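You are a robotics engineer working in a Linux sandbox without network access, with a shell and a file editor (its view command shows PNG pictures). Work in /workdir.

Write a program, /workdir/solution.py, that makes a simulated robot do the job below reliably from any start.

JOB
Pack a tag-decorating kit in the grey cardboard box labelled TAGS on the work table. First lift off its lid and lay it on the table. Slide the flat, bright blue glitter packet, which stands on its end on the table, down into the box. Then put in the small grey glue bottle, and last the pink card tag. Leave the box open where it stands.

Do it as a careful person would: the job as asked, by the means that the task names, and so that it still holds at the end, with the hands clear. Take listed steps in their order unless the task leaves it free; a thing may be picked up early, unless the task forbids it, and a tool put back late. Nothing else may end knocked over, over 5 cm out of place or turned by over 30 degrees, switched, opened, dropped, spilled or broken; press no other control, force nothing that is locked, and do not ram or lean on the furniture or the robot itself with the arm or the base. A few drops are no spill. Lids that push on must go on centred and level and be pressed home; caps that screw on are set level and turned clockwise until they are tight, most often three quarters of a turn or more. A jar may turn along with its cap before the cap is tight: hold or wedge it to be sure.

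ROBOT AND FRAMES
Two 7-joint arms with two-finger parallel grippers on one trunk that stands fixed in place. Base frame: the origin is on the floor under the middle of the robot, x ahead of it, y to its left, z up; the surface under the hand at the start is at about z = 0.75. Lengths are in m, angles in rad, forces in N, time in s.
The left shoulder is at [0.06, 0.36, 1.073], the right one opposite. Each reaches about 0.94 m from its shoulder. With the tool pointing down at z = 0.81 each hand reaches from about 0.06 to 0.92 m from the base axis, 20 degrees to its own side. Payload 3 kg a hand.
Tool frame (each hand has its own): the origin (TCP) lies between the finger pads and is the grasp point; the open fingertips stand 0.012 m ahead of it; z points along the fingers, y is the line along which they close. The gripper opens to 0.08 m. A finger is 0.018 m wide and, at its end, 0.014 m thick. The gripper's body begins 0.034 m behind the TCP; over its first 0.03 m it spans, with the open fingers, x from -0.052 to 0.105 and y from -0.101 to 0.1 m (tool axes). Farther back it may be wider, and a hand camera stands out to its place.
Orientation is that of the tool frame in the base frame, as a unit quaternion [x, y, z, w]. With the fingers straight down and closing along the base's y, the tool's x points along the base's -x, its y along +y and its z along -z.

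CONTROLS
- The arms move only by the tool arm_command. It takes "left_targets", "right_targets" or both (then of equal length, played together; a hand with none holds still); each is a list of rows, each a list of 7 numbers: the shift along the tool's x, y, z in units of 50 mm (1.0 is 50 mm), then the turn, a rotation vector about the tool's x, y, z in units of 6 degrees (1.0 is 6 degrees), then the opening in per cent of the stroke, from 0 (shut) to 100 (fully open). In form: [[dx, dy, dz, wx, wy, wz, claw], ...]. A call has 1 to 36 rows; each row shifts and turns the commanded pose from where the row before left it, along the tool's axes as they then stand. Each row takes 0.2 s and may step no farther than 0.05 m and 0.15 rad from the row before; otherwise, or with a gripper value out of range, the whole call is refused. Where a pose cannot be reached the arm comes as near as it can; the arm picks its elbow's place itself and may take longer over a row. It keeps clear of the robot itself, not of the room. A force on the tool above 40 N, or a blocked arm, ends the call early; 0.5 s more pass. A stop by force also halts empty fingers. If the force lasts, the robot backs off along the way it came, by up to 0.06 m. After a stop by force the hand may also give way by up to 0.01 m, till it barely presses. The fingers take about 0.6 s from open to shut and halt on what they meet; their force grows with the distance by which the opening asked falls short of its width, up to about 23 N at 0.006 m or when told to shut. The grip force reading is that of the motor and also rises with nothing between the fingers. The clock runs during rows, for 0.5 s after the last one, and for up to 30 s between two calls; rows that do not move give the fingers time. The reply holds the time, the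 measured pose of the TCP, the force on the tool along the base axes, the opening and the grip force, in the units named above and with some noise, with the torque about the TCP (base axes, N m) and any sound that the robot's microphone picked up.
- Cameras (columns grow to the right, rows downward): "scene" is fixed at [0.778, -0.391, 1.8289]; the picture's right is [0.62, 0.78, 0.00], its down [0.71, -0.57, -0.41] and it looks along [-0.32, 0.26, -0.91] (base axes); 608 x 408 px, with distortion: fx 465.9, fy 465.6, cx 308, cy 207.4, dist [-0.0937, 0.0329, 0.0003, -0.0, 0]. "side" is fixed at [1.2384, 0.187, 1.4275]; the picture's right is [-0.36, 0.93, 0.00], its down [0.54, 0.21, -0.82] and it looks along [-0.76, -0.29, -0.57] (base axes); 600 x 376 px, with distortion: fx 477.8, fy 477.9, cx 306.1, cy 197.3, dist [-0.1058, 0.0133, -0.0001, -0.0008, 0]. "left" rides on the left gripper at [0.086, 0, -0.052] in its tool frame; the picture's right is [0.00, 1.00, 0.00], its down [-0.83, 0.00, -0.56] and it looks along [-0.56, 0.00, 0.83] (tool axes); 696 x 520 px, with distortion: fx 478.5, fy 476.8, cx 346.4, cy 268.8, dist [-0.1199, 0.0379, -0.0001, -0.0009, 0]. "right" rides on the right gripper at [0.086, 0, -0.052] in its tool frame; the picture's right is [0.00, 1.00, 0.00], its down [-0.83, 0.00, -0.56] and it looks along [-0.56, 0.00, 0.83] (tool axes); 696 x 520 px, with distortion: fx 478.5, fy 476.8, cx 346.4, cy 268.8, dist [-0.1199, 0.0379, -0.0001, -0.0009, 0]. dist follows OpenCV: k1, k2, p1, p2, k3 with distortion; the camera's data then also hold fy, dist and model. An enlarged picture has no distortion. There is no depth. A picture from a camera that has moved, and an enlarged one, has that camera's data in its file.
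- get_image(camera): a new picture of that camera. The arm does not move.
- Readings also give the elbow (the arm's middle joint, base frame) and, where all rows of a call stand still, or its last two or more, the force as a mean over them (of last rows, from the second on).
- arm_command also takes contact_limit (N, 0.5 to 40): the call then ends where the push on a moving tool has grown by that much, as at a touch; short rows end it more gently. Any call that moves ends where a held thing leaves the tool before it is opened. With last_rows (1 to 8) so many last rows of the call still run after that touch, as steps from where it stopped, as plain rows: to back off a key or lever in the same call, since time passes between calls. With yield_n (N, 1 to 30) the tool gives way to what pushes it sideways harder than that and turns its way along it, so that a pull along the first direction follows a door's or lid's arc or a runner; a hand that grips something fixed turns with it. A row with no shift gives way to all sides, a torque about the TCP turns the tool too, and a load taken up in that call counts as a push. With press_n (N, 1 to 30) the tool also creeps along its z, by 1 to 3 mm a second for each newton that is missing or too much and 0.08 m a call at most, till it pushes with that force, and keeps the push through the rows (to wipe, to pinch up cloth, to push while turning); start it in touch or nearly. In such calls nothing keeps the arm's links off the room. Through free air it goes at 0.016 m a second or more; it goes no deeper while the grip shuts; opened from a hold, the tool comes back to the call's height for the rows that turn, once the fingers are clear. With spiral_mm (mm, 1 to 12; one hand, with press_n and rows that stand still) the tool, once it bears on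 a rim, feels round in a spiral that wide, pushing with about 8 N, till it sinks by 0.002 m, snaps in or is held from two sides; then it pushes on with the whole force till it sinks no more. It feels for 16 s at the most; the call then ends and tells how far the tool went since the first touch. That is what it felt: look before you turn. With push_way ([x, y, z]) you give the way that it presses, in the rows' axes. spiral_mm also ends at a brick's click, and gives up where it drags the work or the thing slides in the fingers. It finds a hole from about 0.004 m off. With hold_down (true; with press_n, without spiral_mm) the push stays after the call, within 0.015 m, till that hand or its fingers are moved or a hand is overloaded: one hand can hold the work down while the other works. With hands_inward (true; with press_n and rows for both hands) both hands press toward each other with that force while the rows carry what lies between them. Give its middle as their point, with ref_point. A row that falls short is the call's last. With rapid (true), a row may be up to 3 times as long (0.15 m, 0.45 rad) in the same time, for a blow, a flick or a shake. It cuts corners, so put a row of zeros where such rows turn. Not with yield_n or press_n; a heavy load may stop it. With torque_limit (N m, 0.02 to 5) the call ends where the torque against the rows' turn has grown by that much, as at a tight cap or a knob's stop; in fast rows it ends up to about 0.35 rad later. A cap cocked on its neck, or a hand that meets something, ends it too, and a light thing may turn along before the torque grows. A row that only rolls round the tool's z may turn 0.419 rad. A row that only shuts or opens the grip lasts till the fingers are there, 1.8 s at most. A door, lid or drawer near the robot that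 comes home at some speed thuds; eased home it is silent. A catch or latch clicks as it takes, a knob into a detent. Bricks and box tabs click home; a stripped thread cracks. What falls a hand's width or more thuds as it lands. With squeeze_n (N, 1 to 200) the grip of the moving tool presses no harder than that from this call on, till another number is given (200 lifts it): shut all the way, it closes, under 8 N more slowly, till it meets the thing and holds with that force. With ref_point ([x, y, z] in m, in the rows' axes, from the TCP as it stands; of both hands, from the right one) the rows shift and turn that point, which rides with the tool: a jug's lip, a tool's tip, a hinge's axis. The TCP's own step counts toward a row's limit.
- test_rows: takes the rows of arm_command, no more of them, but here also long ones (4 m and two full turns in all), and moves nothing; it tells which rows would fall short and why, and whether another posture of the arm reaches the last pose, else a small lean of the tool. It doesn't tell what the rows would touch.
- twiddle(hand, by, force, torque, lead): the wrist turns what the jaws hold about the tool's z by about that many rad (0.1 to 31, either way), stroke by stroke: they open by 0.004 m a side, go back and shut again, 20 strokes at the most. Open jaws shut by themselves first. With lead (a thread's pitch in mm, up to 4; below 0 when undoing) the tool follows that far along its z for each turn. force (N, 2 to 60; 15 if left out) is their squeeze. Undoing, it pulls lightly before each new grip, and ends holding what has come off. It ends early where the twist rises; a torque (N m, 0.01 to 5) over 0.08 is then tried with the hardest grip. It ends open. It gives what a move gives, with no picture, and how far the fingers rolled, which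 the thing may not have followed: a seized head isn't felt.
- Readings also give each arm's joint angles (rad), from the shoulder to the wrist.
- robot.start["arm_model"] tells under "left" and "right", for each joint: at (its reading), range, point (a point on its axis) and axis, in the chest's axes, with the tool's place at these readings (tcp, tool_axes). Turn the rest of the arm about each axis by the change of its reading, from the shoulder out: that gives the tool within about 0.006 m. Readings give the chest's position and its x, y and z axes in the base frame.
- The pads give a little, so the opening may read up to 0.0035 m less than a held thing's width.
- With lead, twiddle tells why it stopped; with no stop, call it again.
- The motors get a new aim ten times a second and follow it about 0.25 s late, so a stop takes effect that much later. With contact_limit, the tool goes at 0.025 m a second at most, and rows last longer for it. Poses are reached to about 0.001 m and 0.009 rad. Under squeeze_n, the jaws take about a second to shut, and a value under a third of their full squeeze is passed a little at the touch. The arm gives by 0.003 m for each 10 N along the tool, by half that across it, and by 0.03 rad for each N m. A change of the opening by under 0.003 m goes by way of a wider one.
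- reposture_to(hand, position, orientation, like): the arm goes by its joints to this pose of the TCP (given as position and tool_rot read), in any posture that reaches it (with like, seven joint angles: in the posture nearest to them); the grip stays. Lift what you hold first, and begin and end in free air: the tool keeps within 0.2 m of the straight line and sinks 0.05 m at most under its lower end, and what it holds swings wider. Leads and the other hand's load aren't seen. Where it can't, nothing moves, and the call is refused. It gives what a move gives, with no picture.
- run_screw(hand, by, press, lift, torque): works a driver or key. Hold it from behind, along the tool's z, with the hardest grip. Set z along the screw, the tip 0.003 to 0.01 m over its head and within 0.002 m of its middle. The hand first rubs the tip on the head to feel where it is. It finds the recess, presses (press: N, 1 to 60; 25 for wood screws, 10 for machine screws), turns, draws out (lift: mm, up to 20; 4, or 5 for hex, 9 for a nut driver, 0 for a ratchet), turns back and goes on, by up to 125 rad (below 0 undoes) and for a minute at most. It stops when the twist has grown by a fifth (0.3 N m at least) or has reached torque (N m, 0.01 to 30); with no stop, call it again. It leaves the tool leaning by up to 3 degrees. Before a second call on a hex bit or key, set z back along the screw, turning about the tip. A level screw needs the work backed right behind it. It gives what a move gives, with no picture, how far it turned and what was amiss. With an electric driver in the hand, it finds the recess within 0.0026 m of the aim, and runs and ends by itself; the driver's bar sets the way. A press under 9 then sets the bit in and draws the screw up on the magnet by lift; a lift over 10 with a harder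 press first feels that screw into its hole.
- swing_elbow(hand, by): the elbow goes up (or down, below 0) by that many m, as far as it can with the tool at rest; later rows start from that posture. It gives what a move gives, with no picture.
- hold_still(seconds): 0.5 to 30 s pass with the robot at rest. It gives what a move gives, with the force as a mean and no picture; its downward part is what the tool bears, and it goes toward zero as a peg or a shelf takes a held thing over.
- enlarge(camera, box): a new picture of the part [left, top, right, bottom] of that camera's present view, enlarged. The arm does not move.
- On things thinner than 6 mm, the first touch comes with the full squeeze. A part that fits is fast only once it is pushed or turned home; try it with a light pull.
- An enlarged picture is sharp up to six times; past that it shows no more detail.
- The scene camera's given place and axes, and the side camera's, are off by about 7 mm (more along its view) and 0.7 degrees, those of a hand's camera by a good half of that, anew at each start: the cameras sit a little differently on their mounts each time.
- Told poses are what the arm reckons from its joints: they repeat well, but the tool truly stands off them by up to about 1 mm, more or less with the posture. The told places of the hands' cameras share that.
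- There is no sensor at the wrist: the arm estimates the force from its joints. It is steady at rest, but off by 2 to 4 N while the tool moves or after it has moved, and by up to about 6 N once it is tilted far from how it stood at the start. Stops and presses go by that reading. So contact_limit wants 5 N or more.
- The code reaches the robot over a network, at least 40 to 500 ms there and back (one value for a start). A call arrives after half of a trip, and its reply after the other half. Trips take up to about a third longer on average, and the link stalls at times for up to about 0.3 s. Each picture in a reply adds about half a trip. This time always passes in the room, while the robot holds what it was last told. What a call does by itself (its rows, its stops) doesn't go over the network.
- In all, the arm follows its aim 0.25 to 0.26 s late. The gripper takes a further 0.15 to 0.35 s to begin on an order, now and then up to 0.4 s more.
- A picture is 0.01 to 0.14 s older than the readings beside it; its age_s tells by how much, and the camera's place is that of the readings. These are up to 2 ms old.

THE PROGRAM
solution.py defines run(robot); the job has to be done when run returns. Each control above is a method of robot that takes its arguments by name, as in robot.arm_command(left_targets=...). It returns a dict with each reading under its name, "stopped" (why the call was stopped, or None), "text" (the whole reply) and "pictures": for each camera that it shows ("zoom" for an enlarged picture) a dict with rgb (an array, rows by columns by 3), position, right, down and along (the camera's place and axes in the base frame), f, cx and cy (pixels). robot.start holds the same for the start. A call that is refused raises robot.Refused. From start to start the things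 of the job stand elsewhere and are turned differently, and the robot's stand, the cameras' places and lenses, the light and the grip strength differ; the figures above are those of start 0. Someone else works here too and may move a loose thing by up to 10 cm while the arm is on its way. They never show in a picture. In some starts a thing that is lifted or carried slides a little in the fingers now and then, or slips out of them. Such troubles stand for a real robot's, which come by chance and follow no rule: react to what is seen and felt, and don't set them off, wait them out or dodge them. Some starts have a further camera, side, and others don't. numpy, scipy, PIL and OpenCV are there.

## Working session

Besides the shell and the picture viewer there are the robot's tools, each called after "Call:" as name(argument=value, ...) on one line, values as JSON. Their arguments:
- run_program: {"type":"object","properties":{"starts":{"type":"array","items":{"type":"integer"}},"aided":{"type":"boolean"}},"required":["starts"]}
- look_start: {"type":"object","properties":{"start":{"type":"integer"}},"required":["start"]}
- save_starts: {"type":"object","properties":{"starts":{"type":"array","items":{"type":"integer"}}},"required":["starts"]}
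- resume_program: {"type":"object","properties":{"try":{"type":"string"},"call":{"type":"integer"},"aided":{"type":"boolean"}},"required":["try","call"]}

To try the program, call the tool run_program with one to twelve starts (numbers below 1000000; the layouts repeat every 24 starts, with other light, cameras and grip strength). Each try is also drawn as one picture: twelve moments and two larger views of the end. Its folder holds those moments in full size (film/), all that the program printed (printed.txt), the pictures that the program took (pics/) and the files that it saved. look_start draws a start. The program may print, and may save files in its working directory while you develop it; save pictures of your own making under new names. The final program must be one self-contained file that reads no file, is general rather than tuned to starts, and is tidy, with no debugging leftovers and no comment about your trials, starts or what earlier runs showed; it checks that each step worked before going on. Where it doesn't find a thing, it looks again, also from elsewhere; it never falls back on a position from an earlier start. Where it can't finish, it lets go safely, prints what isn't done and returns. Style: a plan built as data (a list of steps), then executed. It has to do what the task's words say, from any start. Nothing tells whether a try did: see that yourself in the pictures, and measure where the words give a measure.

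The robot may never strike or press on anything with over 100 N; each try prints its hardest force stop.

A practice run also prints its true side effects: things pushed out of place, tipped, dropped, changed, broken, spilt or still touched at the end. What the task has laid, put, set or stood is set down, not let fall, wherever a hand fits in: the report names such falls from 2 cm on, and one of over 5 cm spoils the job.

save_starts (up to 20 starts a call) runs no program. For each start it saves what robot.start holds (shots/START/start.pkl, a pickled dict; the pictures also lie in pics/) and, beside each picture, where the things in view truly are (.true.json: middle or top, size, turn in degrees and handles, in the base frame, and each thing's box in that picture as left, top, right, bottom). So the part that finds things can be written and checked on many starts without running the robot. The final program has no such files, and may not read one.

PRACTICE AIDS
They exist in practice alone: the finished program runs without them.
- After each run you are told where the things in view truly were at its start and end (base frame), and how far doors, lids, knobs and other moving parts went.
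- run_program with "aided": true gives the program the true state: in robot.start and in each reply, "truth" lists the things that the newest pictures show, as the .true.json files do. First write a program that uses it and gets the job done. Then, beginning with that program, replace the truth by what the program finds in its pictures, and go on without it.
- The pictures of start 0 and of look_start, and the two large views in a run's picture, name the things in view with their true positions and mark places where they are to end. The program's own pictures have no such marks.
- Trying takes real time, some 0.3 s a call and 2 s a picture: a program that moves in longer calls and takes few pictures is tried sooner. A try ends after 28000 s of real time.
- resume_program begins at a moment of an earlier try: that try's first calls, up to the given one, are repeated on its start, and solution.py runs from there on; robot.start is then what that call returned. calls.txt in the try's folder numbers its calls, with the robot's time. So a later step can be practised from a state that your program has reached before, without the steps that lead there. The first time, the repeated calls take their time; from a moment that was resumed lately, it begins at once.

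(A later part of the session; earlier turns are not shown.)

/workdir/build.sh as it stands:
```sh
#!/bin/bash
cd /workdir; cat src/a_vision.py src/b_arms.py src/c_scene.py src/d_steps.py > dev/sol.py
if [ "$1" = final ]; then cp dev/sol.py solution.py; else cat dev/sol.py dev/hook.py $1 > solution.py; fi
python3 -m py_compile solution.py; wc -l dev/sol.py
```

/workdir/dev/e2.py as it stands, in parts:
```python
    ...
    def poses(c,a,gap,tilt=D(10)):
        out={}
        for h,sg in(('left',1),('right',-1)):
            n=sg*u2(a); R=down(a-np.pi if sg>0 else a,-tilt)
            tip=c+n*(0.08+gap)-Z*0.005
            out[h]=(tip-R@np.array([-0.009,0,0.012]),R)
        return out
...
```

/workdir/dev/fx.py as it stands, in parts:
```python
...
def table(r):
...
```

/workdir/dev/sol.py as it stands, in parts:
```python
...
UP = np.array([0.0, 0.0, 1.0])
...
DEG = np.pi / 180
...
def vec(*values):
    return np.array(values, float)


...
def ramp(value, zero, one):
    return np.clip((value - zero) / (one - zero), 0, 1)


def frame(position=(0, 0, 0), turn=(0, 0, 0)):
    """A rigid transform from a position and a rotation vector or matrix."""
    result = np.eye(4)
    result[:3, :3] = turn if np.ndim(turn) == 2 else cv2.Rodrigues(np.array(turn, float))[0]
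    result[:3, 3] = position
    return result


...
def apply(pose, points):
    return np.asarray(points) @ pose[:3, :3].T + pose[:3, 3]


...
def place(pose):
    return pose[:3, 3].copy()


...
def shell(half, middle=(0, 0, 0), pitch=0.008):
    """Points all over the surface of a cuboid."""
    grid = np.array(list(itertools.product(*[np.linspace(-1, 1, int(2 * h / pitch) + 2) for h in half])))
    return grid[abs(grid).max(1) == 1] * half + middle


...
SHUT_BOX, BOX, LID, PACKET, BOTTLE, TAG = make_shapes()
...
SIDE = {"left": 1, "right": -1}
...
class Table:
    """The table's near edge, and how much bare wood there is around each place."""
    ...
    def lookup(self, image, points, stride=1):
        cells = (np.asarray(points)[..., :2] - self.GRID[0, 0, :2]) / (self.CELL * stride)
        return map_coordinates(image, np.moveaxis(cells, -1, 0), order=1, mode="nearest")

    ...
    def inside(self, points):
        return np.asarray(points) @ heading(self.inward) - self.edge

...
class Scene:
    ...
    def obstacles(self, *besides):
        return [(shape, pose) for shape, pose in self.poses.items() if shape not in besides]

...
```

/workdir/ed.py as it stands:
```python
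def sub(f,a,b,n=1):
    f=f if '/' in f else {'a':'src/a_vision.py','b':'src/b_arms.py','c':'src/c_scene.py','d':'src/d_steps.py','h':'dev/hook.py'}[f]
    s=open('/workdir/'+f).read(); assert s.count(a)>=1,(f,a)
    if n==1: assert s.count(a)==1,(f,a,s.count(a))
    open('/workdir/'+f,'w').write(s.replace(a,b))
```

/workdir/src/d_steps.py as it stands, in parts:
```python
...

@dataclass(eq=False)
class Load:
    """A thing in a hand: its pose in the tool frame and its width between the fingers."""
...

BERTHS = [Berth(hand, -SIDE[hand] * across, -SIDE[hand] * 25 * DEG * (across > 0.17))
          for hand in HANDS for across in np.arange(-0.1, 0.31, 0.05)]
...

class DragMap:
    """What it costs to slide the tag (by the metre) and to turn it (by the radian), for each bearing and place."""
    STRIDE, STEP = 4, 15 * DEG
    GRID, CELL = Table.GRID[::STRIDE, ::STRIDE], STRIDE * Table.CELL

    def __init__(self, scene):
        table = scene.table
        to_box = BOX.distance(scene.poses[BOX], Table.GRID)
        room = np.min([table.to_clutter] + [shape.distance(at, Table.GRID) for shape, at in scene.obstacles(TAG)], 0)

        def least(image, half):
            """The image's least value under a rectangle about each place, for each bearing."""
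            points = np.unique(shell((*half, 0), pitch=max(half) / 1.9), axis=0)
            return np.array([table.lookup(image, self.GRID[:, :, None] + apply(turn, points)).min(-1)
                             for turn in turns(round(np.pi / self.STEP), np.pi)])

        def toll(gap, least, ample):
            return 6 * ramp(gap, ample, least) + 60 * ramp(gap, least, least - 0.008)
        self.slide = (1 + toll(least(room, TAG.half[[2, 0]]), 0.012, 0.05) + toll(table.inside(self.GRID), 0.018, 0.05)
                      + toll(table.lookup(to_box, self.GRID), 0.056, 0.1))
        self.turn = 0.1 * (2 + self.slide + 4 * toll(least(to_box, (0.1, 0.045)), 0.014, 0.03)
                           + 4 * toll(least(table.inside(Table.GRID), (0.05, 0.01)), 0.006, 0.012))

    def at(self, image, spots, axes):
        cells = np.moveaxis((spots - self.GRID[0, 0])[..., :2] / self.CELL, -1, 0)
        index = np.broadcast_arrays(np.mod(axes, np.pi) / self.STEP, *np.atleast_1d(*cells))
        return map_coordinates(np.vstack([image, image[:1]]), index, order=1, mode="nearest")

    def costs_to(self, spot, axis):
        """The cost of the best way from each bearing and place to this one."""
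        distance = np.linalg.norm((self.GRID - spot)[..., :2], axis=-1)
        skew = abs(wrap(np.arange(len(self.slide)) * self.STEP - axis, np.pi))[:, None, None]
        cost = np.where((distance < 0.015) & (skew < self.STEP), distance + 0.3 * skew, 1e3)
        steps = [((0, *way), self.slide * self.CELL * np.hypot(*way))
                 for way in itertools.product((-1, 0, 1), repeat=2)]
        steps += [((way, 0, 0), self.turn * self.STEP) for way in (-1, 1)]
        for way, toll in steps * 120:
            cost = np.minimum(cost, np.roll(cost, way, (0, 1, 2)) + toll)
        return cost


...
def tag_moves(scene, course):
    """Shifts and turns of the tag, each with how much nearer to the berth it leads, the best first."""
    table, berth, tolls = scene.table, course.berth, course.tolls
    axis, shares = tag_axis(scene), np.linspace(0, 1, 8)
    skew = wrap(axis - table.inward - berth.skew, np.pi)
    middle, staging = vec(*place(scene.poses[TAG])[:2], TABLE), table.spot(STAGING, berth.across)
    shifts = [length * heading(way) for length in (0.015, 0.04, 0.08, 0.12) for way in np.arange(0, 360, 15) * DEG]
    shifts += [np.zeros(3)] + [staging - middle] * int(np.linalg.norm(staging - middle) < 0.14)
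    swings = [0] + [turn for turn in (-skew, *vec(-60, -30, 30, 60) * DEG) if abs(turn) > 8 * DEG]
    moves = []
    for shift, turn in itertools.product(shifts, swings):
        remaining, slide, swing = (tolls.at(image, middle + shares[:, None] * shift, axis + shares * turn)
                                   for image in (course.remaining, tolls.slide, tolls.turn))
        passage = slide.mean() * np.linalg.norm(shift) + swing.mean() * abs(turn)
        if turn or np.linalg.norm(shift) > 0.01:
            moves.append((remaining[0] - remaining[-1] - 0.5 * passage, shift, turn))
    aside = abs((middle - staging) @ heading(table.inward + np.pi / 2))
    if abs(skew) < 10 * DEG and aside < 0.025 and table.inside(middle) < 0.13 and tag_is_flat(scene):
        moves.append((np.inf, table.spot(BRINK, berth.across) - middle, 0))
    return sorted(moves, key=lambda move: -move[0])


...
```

View /workdir/pics/a.png

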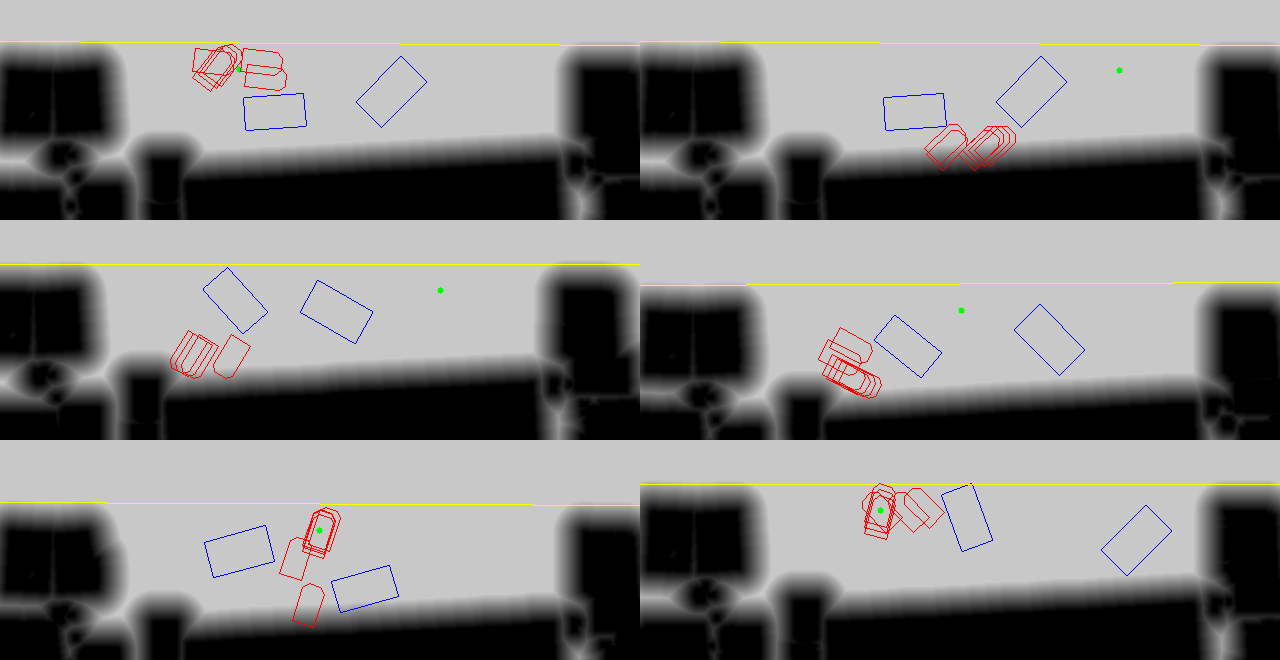

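```bash
cd /workdir; cat > /tmp/e.py <<'E'
from ed import sub
s=open('/workdir/src/d_steps.py').read()
def cut(a,b,new):
    global s
    i=s.index(a); j=s.index(b,i); s=s[:i]+new+s[j:]
cut('class DragMap:','@dataclass(eq=False)\nclass Course:','''class DragMap:
    """What it costs to slide the tag (by the metre) and to turn it (by the radian), for each bearing and place."""
    STRIDE, STEP = 4, 12 * DEG
    GRID, CELL = Table.GRID[::STRIDE, ::STRIDE], STRIDE * Table.CELL

    def __init__(self, scene):
        table, self.inward = scene.table, scene.table.inward
        to_box = BOX.distance(scene.poses[BOX], Table.GRID)
        room = np.min([table.to_clutter] + [shape.distance(at, Table.GRID) for shape, at in scene.obstacles(TAG)], 0)

        def least(image, half, middle=0):
            """The image's least value under a rectangle that lies along the tag, for each bearing and place."""
            points = np.unique(shell((*half, 0), (0, middle, 0), pitch=max(half) / 1.9), axis=0)
            return np.array([table.lookup(image, self.GRID[:, :, None] + apply(frame(turn=UP * axis), points)).min(-1)
                             for axis in self.inward + np.arange(round(np.pi / self.STEP)) * self.STEP])

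        def toll(gap, least, ample):
            return 6 * ramp(gap, ample, least) + 60 * ramp(gap, least, least - 0.008)
        headroom = np.minimum(to_box, table.to_objects)
        hand = np.minimum(least(headroom, (0.1, 0.035)),
                          np.maximum(*(least(headroom, (0.02, 0.08), side * 0.027) for side in (-1, 1))))
        rim = least(room, TAG.half[[2, 0]])
        self.slide = (1 + toll(rim, 0.012, 0.05) + toll(table.inside(self.GRID), 0.018, 0.05)
                      + toll(table.lookup(to_box, self.GRID), 0.056, 0.1))
        self.turn = 0.3 + 0.2 * (toll(hand, 0.016, 0.03) + toll(rim, 0.016, 0.025)
                                 + toll(least(table.inside(Table.GRID), (0.05, 0.01)), 0.008, 0.012))

    def at(self, image, spots, axes):
        cells = np.moveaxis((spots - self.GRID[0, 0])[..., :2] / self.CELL, -1, 0)
        index = np.broadcast_arrays(np.mod(axes - self.inward, np.pi) / self.STEP, *np.atleast_1d(*cells))
        return map_coordinates(np.vstack([image, image[:1]]), index, order=1, mode="nearest")

    def costs_to(self, spot, axis):
        """The cost of the best way from each bearing and place to this one."""
        distance = np.linalg.norm((self.GRID - spot)[..., :2], axis=-1)
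        cost = np.full_like(self.slide, 1e3)
        cost[round((axis - self.inward) / self.STEP) % len(cost)] = np.where(distance < 0.015, distance, 1e3)
        steps = [((0, *way), self.slide * self.CELL * np.hypot(*way))
                 for way in itertools.product((-1, 0, 1), repeat=2)]
        steps += [((way, 0, 0), self.turn * self.STEP) for way in (-1, 1)]
        for way, toll in steps * 120:
            cost = np.minimum(cost, np.roll(cost, way, (0, 1, 2)) + toll)
        return cost


''')
open('/workdir/src/d_steps.py','w').write(s)
sub('d','-SIDE[hand] * 25 * DEG * (across > 0.17))','-SIDE[hand] * 24 * DEG * (across > 0.17))')
sub('d','''-skew, *vec(-60, -30, 30, 60) * DEG)''','''-skew, *vec(-60, -36, -12, 12, 36, 60) * DEG)''')
sub('d','''moves.append((remaining[0] - remaining[-1] - 0.5 * passage, shift, turn))''','''moves.append((remaining[0] - remaining[-1] - 0.4 * passage, shift, turn))''')
E
python3 /tmp/e.py; ./build.sh;  (timeout 550 python3 dev/mc4.py 1 12 > /tmp/a.txt 2>&1 &  timeout 550 python3 dev/mc4.py 13 12 > /tmp/b.txt 2>&1; wait); grep -v "strain inf" /tmp/a.txt /tmp/b.txt
```

```text
1907 dev/sol.py
/tmp/a.txt:11 local [ 0.137 -0.041] -15 gap 0.010 inside 0.222 ssssssssssssssssss cpu 10
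/tmp/a.txt:17 local [-0.044 -0.074] 4 gap 0.001 inside 0.144  the tag cannot be slid fr cpu 2
/tmp/a.txt:22 local [-0.067 -0.112] -31 gap 0.029 inside 0.199 ssssssssssssssssss cpu 9
/tmp/a.txt:22 local [-0.107 -0.089] 11 gap 0.011 inside 0.156 sTTsssssssssssssss cpu 8
/tmp/a.txt:22 local [-0.058 -0.106] 86 gap 0.013 inside 0.200 ssssTsssssssssssss cpu 9
/tmp/a.txt:43 48
/tmp/b.txt:4 local [-0.044 -0.072] 2 gap 0.001 inside 0.138  the tag cannot be slid fr cpu 2
/tmp/b.txt:14 local [ 0.111 -0.023] 75 gap 0.002 inside 0.033  the tag cannot be slid fr cpu 2
/tmp/b.txt:46 48
```

```bash
cd /workdir && ls && wc -l src/* && cat build.sh && ls dev
```

```text
__pycache__
build.sh
dev
ed.py
lg.sh
mont.py
mt.py
pics
runs
shots
solution.py
src
src_bak_033
st.py
start0
tab.py
  434 src/a_vision.py
  214 src/b_arms.py
  246 src/c_scene.py
 1013 src/d_steps.py
 1907 total
#!/bin/bash
cd /workdir; cat src/a_vision.py src/b_arms.py src/c_scene.py src/d_steps.py > dev/sol.py
if [ "$1" = final ]; then cp dev/sol.py solution.py; else cat dev/sol.py dev/hook.py $1 > solution.py; fi
python3 -m py_compile solution.py; wc -l dev/sol.py
all24.py
col.py
drop.py
e2.py
e3.py
e4.py
e5.py
e6.py
e7.py
fx.py
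h1.py
hook.py
kin.py
layouts.pkl
lid24.py
lp.py
mc.py
mc2.py
mc3.py
mc4.py
mc5.py
mktables.py
mock.py
ortho.py
rect.py
shape1.py
sol.py
state.py
t1.py
t10.py
t2.py
t3.py
t4.py
t5.py
t6.py
t7.py
t8.py
t9.py
t_pinch.py
t_x.py
table0.pkl
table1.pkl
table10.pkl
table11.pkl
table2.pkl
table3.pkl
table4.pkl
table5.pkl
table6.pkl
table7.pkl
table8.pkl
table9.pkl
tables.pkl
tables_old.pkl
tagdrop.py
tv.py
view1.py
x_lib.py
```

```bash
cd /workdir && cat src/a_vision.py
```

```text
"""Pack a tag-decorating kit: lid off, then glitter packet, glue bottle and card tag into the box."""
import contextlib
import copy
import functools
import itertools
from dataclasses import dataclass
from typing import Callable

import cv2
import numpy as np
from scipy.ndimage import distance_transform_edt, gaussian_filter, map_coordinates, uniform_filter1d
from scipy.optimize import least_squares
from scipy.spatial.transform import Rotation

TABLE = 0.75
UP = np.array([0.0, 0.0, 1.0])
HANDS = ("left", "right")
DEG = np.pi / 180


class Trouble(Exception):
    """Something did not go as planned; the step may be tried again."""


# ---------------------------------------------------------------- geometry

def vec(*values):
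    return np.array(values, float)


def heading(angle):
    return vec(np.cos(angle), np.sin(angle), 0)


def wrap(angle, period=2 * np.pi):
    return (angle + period / 2) % period - period / 2


def ramp(value, zero, one):
    return np.clip((value - zero) / (one - zero), 0, 1)


def frame(position=(0, 0, 0), turn=(0, 0, 0)):
    """A rigid transform from a position and a rotation vector or matrix."""
    result = np.eye(4)
    result[:3, :3] = turn if np.ndim(turn) == 2 else cv2.Rodrigues(np.array(turn, float))[0]
    result[:3, 3] = position
    return result


def inverse(pose):
    return frame(-pose[:3, :3].T @ pose[:3, 3], pose[:3, :3].T)


def apply(pose, points):
    return np.asarray(points) @ pose[:3, :3].T + pose[:3, 3]


def shifted(pose, shift):
    return frame(shift) @ pose


def place(pose):
    return pose[:3, 3].copy()


def bearing(direction):
    return np.arctan2(direction[1], direction[0])


def apart(a, b):
    return np.linalg.norm(a[:3, 3] - b[:3, 3])


def angle_between(a, b):
    return np.arccos(np.clip((np.sum(a[:3, :3] * b[:3, :3]) - 1) / 2, -1, 1))


def between(a, b, share):
    step = inverse(a) @ b
    return a @ frame(share * place(step), share * Rotation.from_matrix(step[:3, :3]).as_rotvec())


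def about(point, turn):
    """The transform that turns by a rotation vector about a point."""
    return frame(point, turn) @ frame(-np.asarray(point))


def tightness(gap, least, ample):
    """A cost: none for an ample gap, one for the least gap that will do, endless below that."""
    return np.inf if gap < least else ramp(gap, ample, least)


# ---------------------------------------------------------------- the things

def cuboid(half, middle=(0, 0, 0)):
    return np.array(list(itertools.product((-1, 1), repeat=3))) * half + middle


def shell(half, middle=(0, 0, 0), pitch=0.008):
    """Points all over the surface of a cuboid."""
    grid = np.array(list(itertools.product(*[np.linspace(-1, 1, int(2 * h / pitch) + 2) for h in half])))
    return grid[abs(grid).max(1) == 1] * half + middle


def rounded(half, radius):
    ways = np.array([w for w in itertools.product((0, 1), repeat=3) if any(w)], float)
    corner = np.array(half) - radius + radius * ways / np.linalg.norm(ways, axis=1)[:, None]
    return (cuboid(1.0)[:, None] * corner).reshape(-1, 3)


def lathe(*rings):
    angles = np.linspace(0, 2 * np.pi, 24, endpoint=False)
    return np.array([radius * heading(a) + height * UP for radius, height in rings for a in angles])


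def turns(count, span, tip=(0, 0, 0)):
    return [frame(turn=UP * span * k / count) @ frame(turn=tip) for k in range(count)]


@dataclass(frozen=True, eq=False)
class Shape:
    """A thing as convex parts about its middle, with its colour and the ways it can rest."""
    name: str
    colour: str
    half: np.ndarray
    parts: list
    rests: list
    symmetry: int = 2
    leans: bool = False

    def askew(self, pose):
        """Whether the thing leans on something instead of resting on one of its faces."""
        return self.leans and abs(pose[2, :3]).max() < np.cos(0.1 * DEG)

    def alike(self, pose, other):
        """Of the poses that look the same as this one, the one turned most like the other."""
        return min((pose @ spin for spin in turns(self.symmetry, 2 * np.pi)), key=lambda at: angle_between(at, other))

    def resting(self, spot, rest, level=TABLE):
        height = np.abs(rest[2, :3]) @ self.half
        return frame([spot[0], spot[1], level + height], rest[:3, :3])

    def corners(self, pose):
        return apply(pose, np.vstack(self.parts))

    def distance(self, pose, points):
        """How far each point is from the thing's bounding box."""
        return np.linalg.norm(np.maximum(abs(apply(inverse(pose), points)) - self.half, 0), axis=-1)


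def make_shapes():
    box, lid = vec(0.0755, 0.041, 0.07), vec(0.08, 0.0455, 0.011)
    packet, bottle, tag = vec(0.0355, 0.02, 0.0555), vec(0.014, 0.014, 0.0425), vec(0.028, 0.0004, 0.05)
    card = [[side * x, y, z] for x, z in ((0.0281, -0.0501), (0.0281, 0.0361), (0.0151, 0.0501))
            for side in (-1, 1) for y in (-tag[1], tag[1])]
    on_side, on_edge = (np.pi / 2, 0, 0), (0, np.pi / 2, 0)
    return (
        Shape("shut box", "grey", vec(*lid[:2], box[2]),
              [rounded(box, 0.002), rounded(lid, 0.002) + LID_SEAT], turns(12, np.pi)),
        Shape("box", "grey", box, [rounded(box, 0.002)], turns(12, np.pi)),
        Shape("lid", "grey", lid, [rounded(lid, 0.002)], turns(12, np.pi)),
        Shape("glitter packet", "blue", packet, [rounded(packet, 0.0038)],
              turns(12, np.pi) + turns(12, np.pi, on_side) + turns(12, np.pi, on_edge), leans=True),
        Shape("glue bottle", "olive", bottle,
              [lathe((0.012, -0.0425), (0.014, -0.039), (0.014, 0.0075), (0.007, 0.022)),
               lathe((0.008, 0.0255), (0.008, 0.0425))],
              turns(1, 0) + turns(1, 0, (np.pi, 0, 0)) + turns(24, 2 * np.pi, on_side), symmetry=360),
        Shape("card tag", "pink", tag, [np.array(card)], turns(24, 2 * np.pi, on_side), leans=True),
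    )


LID_SEAT = vec(0, 0, 0.062)
SHUT_BOX, BOX, LID, PACKET, BOTTLE, TAG = make_shapes()
THINGS = (SHUT_BOX, TAG, PACKET, BOTTLE)
BOX_FLOOR, BOX_RIM, BOX_WALL = TABLE + 0.004, TABLE + 2 * BOX.half[2], 0.003
ANY_TURN = [turn @ frame(turn=UP * spin * DEG) for spin in (5, 50, 95, 140)
            for tip in range(10, 180, 20) for turn in turns(18, 2 * np.pi, (tip * DEG, 0, 0))]


# ---------------------------------------------------------------- pictures

def off_wood(red, blue):
    """How far a hue lies off the table's wood: above zero toward pink, below toward green and grey."""
    return red + 0.4 * blue - 0.125


COLOURS = {
    "wood": lambda red, blue, light: ramp(abs(off_wood(red, blue)), 0.13, 0.09) * ramp(blue, -0.03, -0.08),
    "paper": lambda red, blue, light: ramp(abs(red), 0.2, 0.14) * ramp(abs(blue), 0.2, 0.14) * ramp(light, 4.4, 4.6),
    "blue": lambda red, blue, light: ramp(blue - red, 0.4, 0.55) * ramp(blue, 0.1, 0.16) * ramp(light, 2.9, 3.3),
    "grey": lambda red, blue, light: ramp(blue - red, 0.55, 0.42) * np.maximum(
        ramp(blue - red - 0.2 * ramp(light, 4.0, 5.0), -0.08, 0.02) * ramp(blue, -0.1, -0.03),
        ramp(light, 4.1, 3.8) * ramp(red, 0.14, 0.06)),  # in the shade it takes on the table's tint
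    "olive": lambda red, blue, light: (ramp(off_wood(red, blue), -0.07, -0.13) * ramp(blue, -0.02, -0.07)
                                       * ramp(red, -0.26, -0.18)),
    "pale": lambda red, blue, light: ramp(blue - red, 0.2, 0.12) * ramp(light, 3.6, 4.0),
    "pink": lambda red, blue, light: (ramp(off_wood(red, blue), 0.02, 0.08) * ramp(abs(blue), 0.17, 0.11)
                                      * ramp(red, 0.54, 0.46)),
}


class Camera:
    """What is learnt about a hand's camera: how it sits off its told place, and its colour cast."""

    def __init__(self):
        self.mount = np.zeros(6)
        self.cast = 0.0


class View:
    """One picture of a hand's camera, with the parts of it that are hidden by something nearer."""

    def __init__(self, picture, camera):
        self.camera = camera
        axes = np.column_stack([picture[key] for key in ("right", "down", "along")])
        self.told = frame(picture["position"], Rotation.from_matrix(axes).as_matrix())
        self.focus = vec(picture["f"], picture.get("fy", picture["f"]))
        self.middle = vec(picture["cx"], picture["cy"])
        self.lens = np.array(picture.get("dist", np.zeros(5)), float)
        self.rgb = cv2.GaussianBlur(np.asarray(picture["rgb"], np.float32), (0, 0), 0.8)
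        self.open = np.ones(self.rgb.shape[:2], np.float32)
        self.maps = {}

    @property
    def eye(self):
        return self.told @ frame(self.camera.mount[:3], self.camera.mount[3:])

    def rays(self, points):
        local = apply(inverse(self.eye), points)
        return np.clip(local[..., :2] / np.maximum(local[..., 2:], 0.005), -8, 8)

    def project(self, points):
        ray = self.rays(points)
        k1, k2, p1, p2, k3 = self.lens
        square = (ray ** 2).sum(-1, keepdims=True)
        skew = 2 * ray * (ray @ vec(p2, p1))[..., None] + square * vec(p2, p1)
        bent = ray * (1 + square * (k1 + square * (k2 + square * k3))) + skew
        return np.clip(self.middle + self.focus * bent, -9000, 9000)

    def ground(self, pixel, height):
        """The point at this height that a pixel looks at."""
        bent = (np.array(pixel, float) - self.middle) / self.focus
        ray = cv2.undistortPoints(bent.reshape(1, 1, 2), np.eye(3), self.lens).ravel()
        way = self.eye[:3, :3] @ vec(*ray, 1)
        return place(self.eye) + way * (height - self.eye[2, 3]) / min(way[2], -0.05)

    def doubt(self, shape, pose):
        """By how many pixels the thing's outline may be off, given how well the camera's place is known."""
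        error = 0.0005 if self.camera.mount.any() else 0.001
        return max(1, error * self.focus[0] / max(shape.distance(pose, place(self.eye)), 0.06))

    def hues(self):
        logs = np.log(cv2.GaussianBlur(self.rgb, (0, 0), 0.9) + 4)
        red, blue = logs[..., 0] - logs[..., 1], logs[..., 2] - logs[..., 1]
        return red - self.camera.cast, blue + 0.7 * self.camera.cast, logs.mean(2)

    def colour(self, name):
        if name not in self.maps:
            self.maps[name] = COLOURS[name](*self.hues()).astype(np.float32)
        return self.maps[name]

    def cover(self, points):
        """The mask of a convex body."""
        ring = points[cv2.convexHull(self.rays(points).astype(np.float32), returnPoints=False).ravel()]
        line = np.linspace(ring, np.roll(ring, -1, 0), 8, axis=1).reshape(-1, 3)
        return cv2.fillPoly(np.zeros_like(self.open), [self.project(line).round().astype(np.int32)], 1) > 0

    def without(self, bodies):
        """The same view with these convex bodies masked out."""
        view = copy.copy(self)
        view.open = self.open.copy()
        for body in bodies:
            view.open[self.cover(body)] = 0
        return view


def sample(image, pixels):
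    pixels = pixels.astype(np.float32)
    return cv2.remap(image, pixels[..., 0], pixels[..., 1], cv2.INTER_LINEAR)


def outline(view, shape, pose, count=140):
    """Points of the shape's silhouette (in its own frame) and their outward normals in the picture."""
    rings = []
    for part in shape.parts:
        rays = view.rays(apply(pose, part)).astype(np.float32)
        order = cv2.convexHull(rays, returnPoints=False).ravel()
        order = np.append(order, order[0])
        along = np.append(0, np.cumsum(np.linalg.norm(np.diff(rays[order], axis=0), axis=1)))
        rings.append((part[order], rays[order], along))
    step = sum(along[-1] for _, _, along in rings) / count + 1e-9
    points, ahead = [], []
    for index, (corners, _, along) in enumerate(rings):
        at = np.arange(step / 2, along[-1], step)
        here, there = (np.column_stack([np.interp(s, along, c) for c in corners.T]) for s in (at, at + step / 20))
        keep = np.ones(len(at), bool)
        for _, rays, _ in rings[:index] + rings[index + 1:]:
            side, to = np.diff(rays, axis=0), view.rays(apply(pose, here))[:, None] - rays[:-1]
            keep &= (side[:, 0] * to[..., 1] - side[:, 1] * to[..., 0] < 0).any(1)
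        points.append(here[keep])
        ahead.append(there[keep])
    points, ahead = np.vstack(points), np.vstack(ahead)
    pixels = view.project(apply(pose, points))
    tangent = view.project(apply(pose, ahead)) - pixels
    normals = tangent[:, ::-1] * (1, -1) / (np.linalg.norm(tangent, axis=1)[:, None] + 1e-9)
    return points, pixels, normals


def edges(view, shape, pose, reach):
    """For each silhouette point, the edge nearby with the shape's colour on its inner side only."""
    points, pixels, normals = outline(view, shape, pose)
    if not len(points):
        return points, pixels, normals, np.zeros(0, bool), np.zeros(0, bool)
    steps = np.arange(-round(reach) - 5, round(reach) + 5.1, 0.5)
    line = pixels[:, None] + steps[:, None] * normals[:, None]
    rgb = sample(view.rgb, line)
    slope = np.roll(rgb, -1, 1) - np.roll(rgb, 1, 1)
    slope = np.linalg.norm(slope - 0.6 * slope.mean(2, keepdims=True), axis=2)
    own = sample(view.colour(shape.colour), line)
    if shape.colour == "blue":  # its glossy sides turn grey at a grazing view
        own = np.minimum(own + 0.5 * sample(view.colour("grey"), line), 1)
    own = uniform_filter1d(own, 5, axis=1)
    free = uniform_filter1d(sample(view.open, line), 15, axis=1) > 0.99
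    gate = (np.roll(own, 6, 1) - np.roll(own, -6, 1)) * free * (abs(steps) <= reach)
    before, after = np.roll(slope, 1, 1), np.roll(slope, -1, 1)
    score = np.sqrt(slope) * gate * (slope >= before) * (slope > after) / (1 + (steps / reach) ** 2)
    best = (np.arange(len(points)), score.argmax(1))
    fine = 0.25 * (after - before)[best] / np.maximum((2 * slope - before - after)[best], 1e-6)
    found = (score[best] > 0) & (gate[best] > 0.25)
    marks = pixels + normals * (steps[best[1]] + np.clip(fine, -0.25, 0.25))[:, None]
    return points, marks, normals, found, free[:, len(steps) // 2]


ON_TABLE = vec(0.05, 0.05, 1e-5, 1e-5, 1e-5, 0.5)
ASKEW = vec(0.03, 0.03, 0.03, 0.4, 0.4, 0.4)
MOUNT_ERROR = vec(0.004, 0.004, 0.006, 0.007, 0.007, 0.007)


@dataclass(eq=False)
class Sighting:
    pose: np.ndarray
    match: float
    seen: float

    @property
    def good(self):
        return self.match > 0.62 and self.seen > 0.2

    @property
    def merit(self):
        return self.match * min(self.seen + 0.2, 1)


def fit(views, shape, pose, play=None, pivot=None, camera=None, reaches=(12, 8, 5, 3, 3)):
    """Lay the shape's silhouette on the edges in the views.

    play is how far the pose may shift and turn in the pivot's frame. With a camera, its mount is fitted too.
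    """
    if play is None:
        play = ASKEW if shape.askew(pose) else ON_TABLE
    pivot = frame(place(pose)) if pivot is None else pivot
    local = inverse(pivot) @ pose
    scale = play if camera is None else np.append(play, MOUNT_ERROR)
    state = np.zeros(6) if camera is None else np.append(np.zeros(6), camera.mount / MOUNT_ERROR)

    def settle(state):
        change = state * scale
        if camera is not None:
            camera.mount = change[6:]
        return pivot @ frame(change[:3], change[3:6]) @ local

    def misses(state, marks):
        pose = settle(state)
        return [((view.project(apply(pose, points)) - pixels) * normals).sum(1) / doubt
                for view, doubt, (points, pixels, normals, _, _) in zip(views, doubts, marks)]

    def cost(state, marks, soft):
        gaps = np.concatenate([gap[mark[3]] for gap, mark in zip(misses(state, marks), marks)])
        return np.append(0.5 * gaps / (1 + (gaps / soft) ** 2) ** 0.35, state)

    for reach in reaches:
        doubts = [view.doubt(shape, settle(state)) for view in views]
        marks = [edges(view, shape, settle(state), reach * doubt) for view, doubt in zip(views, doubts)]
        state = least_squares(cost, state, args=(marks, reach / 3), x_scale="jac", max_nfev=8).x
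    hit = np.concatenate([mark[3] & (abs(gap) < 2) for gap, mark in zip(misses(state, marks), marks)])
    free = np.concatenate([mark[4] for mark in marks])
    match = (hit & free).sum() / max(free.sum(), 1) - 0.15 * (play is ASKEW)  # so free a pose has to fit better
    return Sighting(settle(state), match, free.sum() / max(len(free), 1))


def slide(view, shape, pose, field):
    """Move a resting pose to where its outline best encloses the colour; gives a score and that pose."""
    _, pixels, normals = outline(view, shape, pose, 60)
    if len(pixels) < 10:
        return -1, pose
    middle = view.project(place(pose))
    size = np.median(np.linalg.norm(pixels - middle, axis=1))
    shifts = np.stack(np.meshgrid(*[np.linspace(-0.6, 0.6, 17) * size] * 2), -1).reshape(-1, 1, 2)
    margin = normals * max(3, 0.08 * size)
    inner, outer, core = (sample(field, shifts + p).mean(1) for p in
                          (pixels - margin, pixels + margin, (pixels + middle) / 2))
    score = inner - outer + 0.5 * core
    return score.max(), frame(view.ground(middle + shifts[score.argmax(), 0], pose[2, 3]), pose[:3, :3])


def search(view, shape, level, rests=None, where=lambda spot: True):
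    """Sightings of the shape with its lowest point at this level."""
    colour = view.colour(shape.colour)
    field = cv2.GaussianBlur((colour - 0.5) * view.open, (0, 0), 1.5)
    mask = cv2.morphologyEx(np.uint8(field > 0.05), cv2.MORPH_OPEN, np.ones((5, 5), np.uint8))
    _, _, stats, middles = cv2.connectedComponentsWithStats(mask)
    face = 4 * np.prod(np.sort(shape.half)[1:])
    guesses = []
    for area, pixel in zip(stats[1:, cv2.CC_STAT_AREA], middles[1:]):
        spot = view.ground(pixel, level + shape.half[2])
        share = area * (np.linalg.norm(spot - place(view.eye)) / view.focus[0]) ** 2 / face
        if 0.12 < share < 6 and where(spot):
            for rest in rests or shape.rests:
                pose = shape.resting(spot, rest, level)
                guesses.append(slide(view, shape, frame(view.ground(pixel, pose[2, 3]), pose[:3, :3]), field))
    guesses = sorted(guesses, key=lambda guess: -guess[0])[:6]
    return [fit([view], shape, slide(view, shape, pose, field)[1]) for score, pose in guesses if score > 0.25]


def learn_cast(camera, views):
    """Set the camera's colour cast so that the table's wood has its usual hue."""
    for _ in range(2):
        red, blue, _ = (np.concatenate([h[::4, ::4].ravel() for h in hue]) for hue in zip(*(v.hues() for v in views)))
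        brown = (blue < -0.2) & (blue > -0.55) & (abs(off_wood(red, blue)) < 0.2)
        if brown.any():
            camera.cast += float(np.median(off_wood(red, blue)[brown])) / 0.72
    for view in views:
        view.maps.clear()
```

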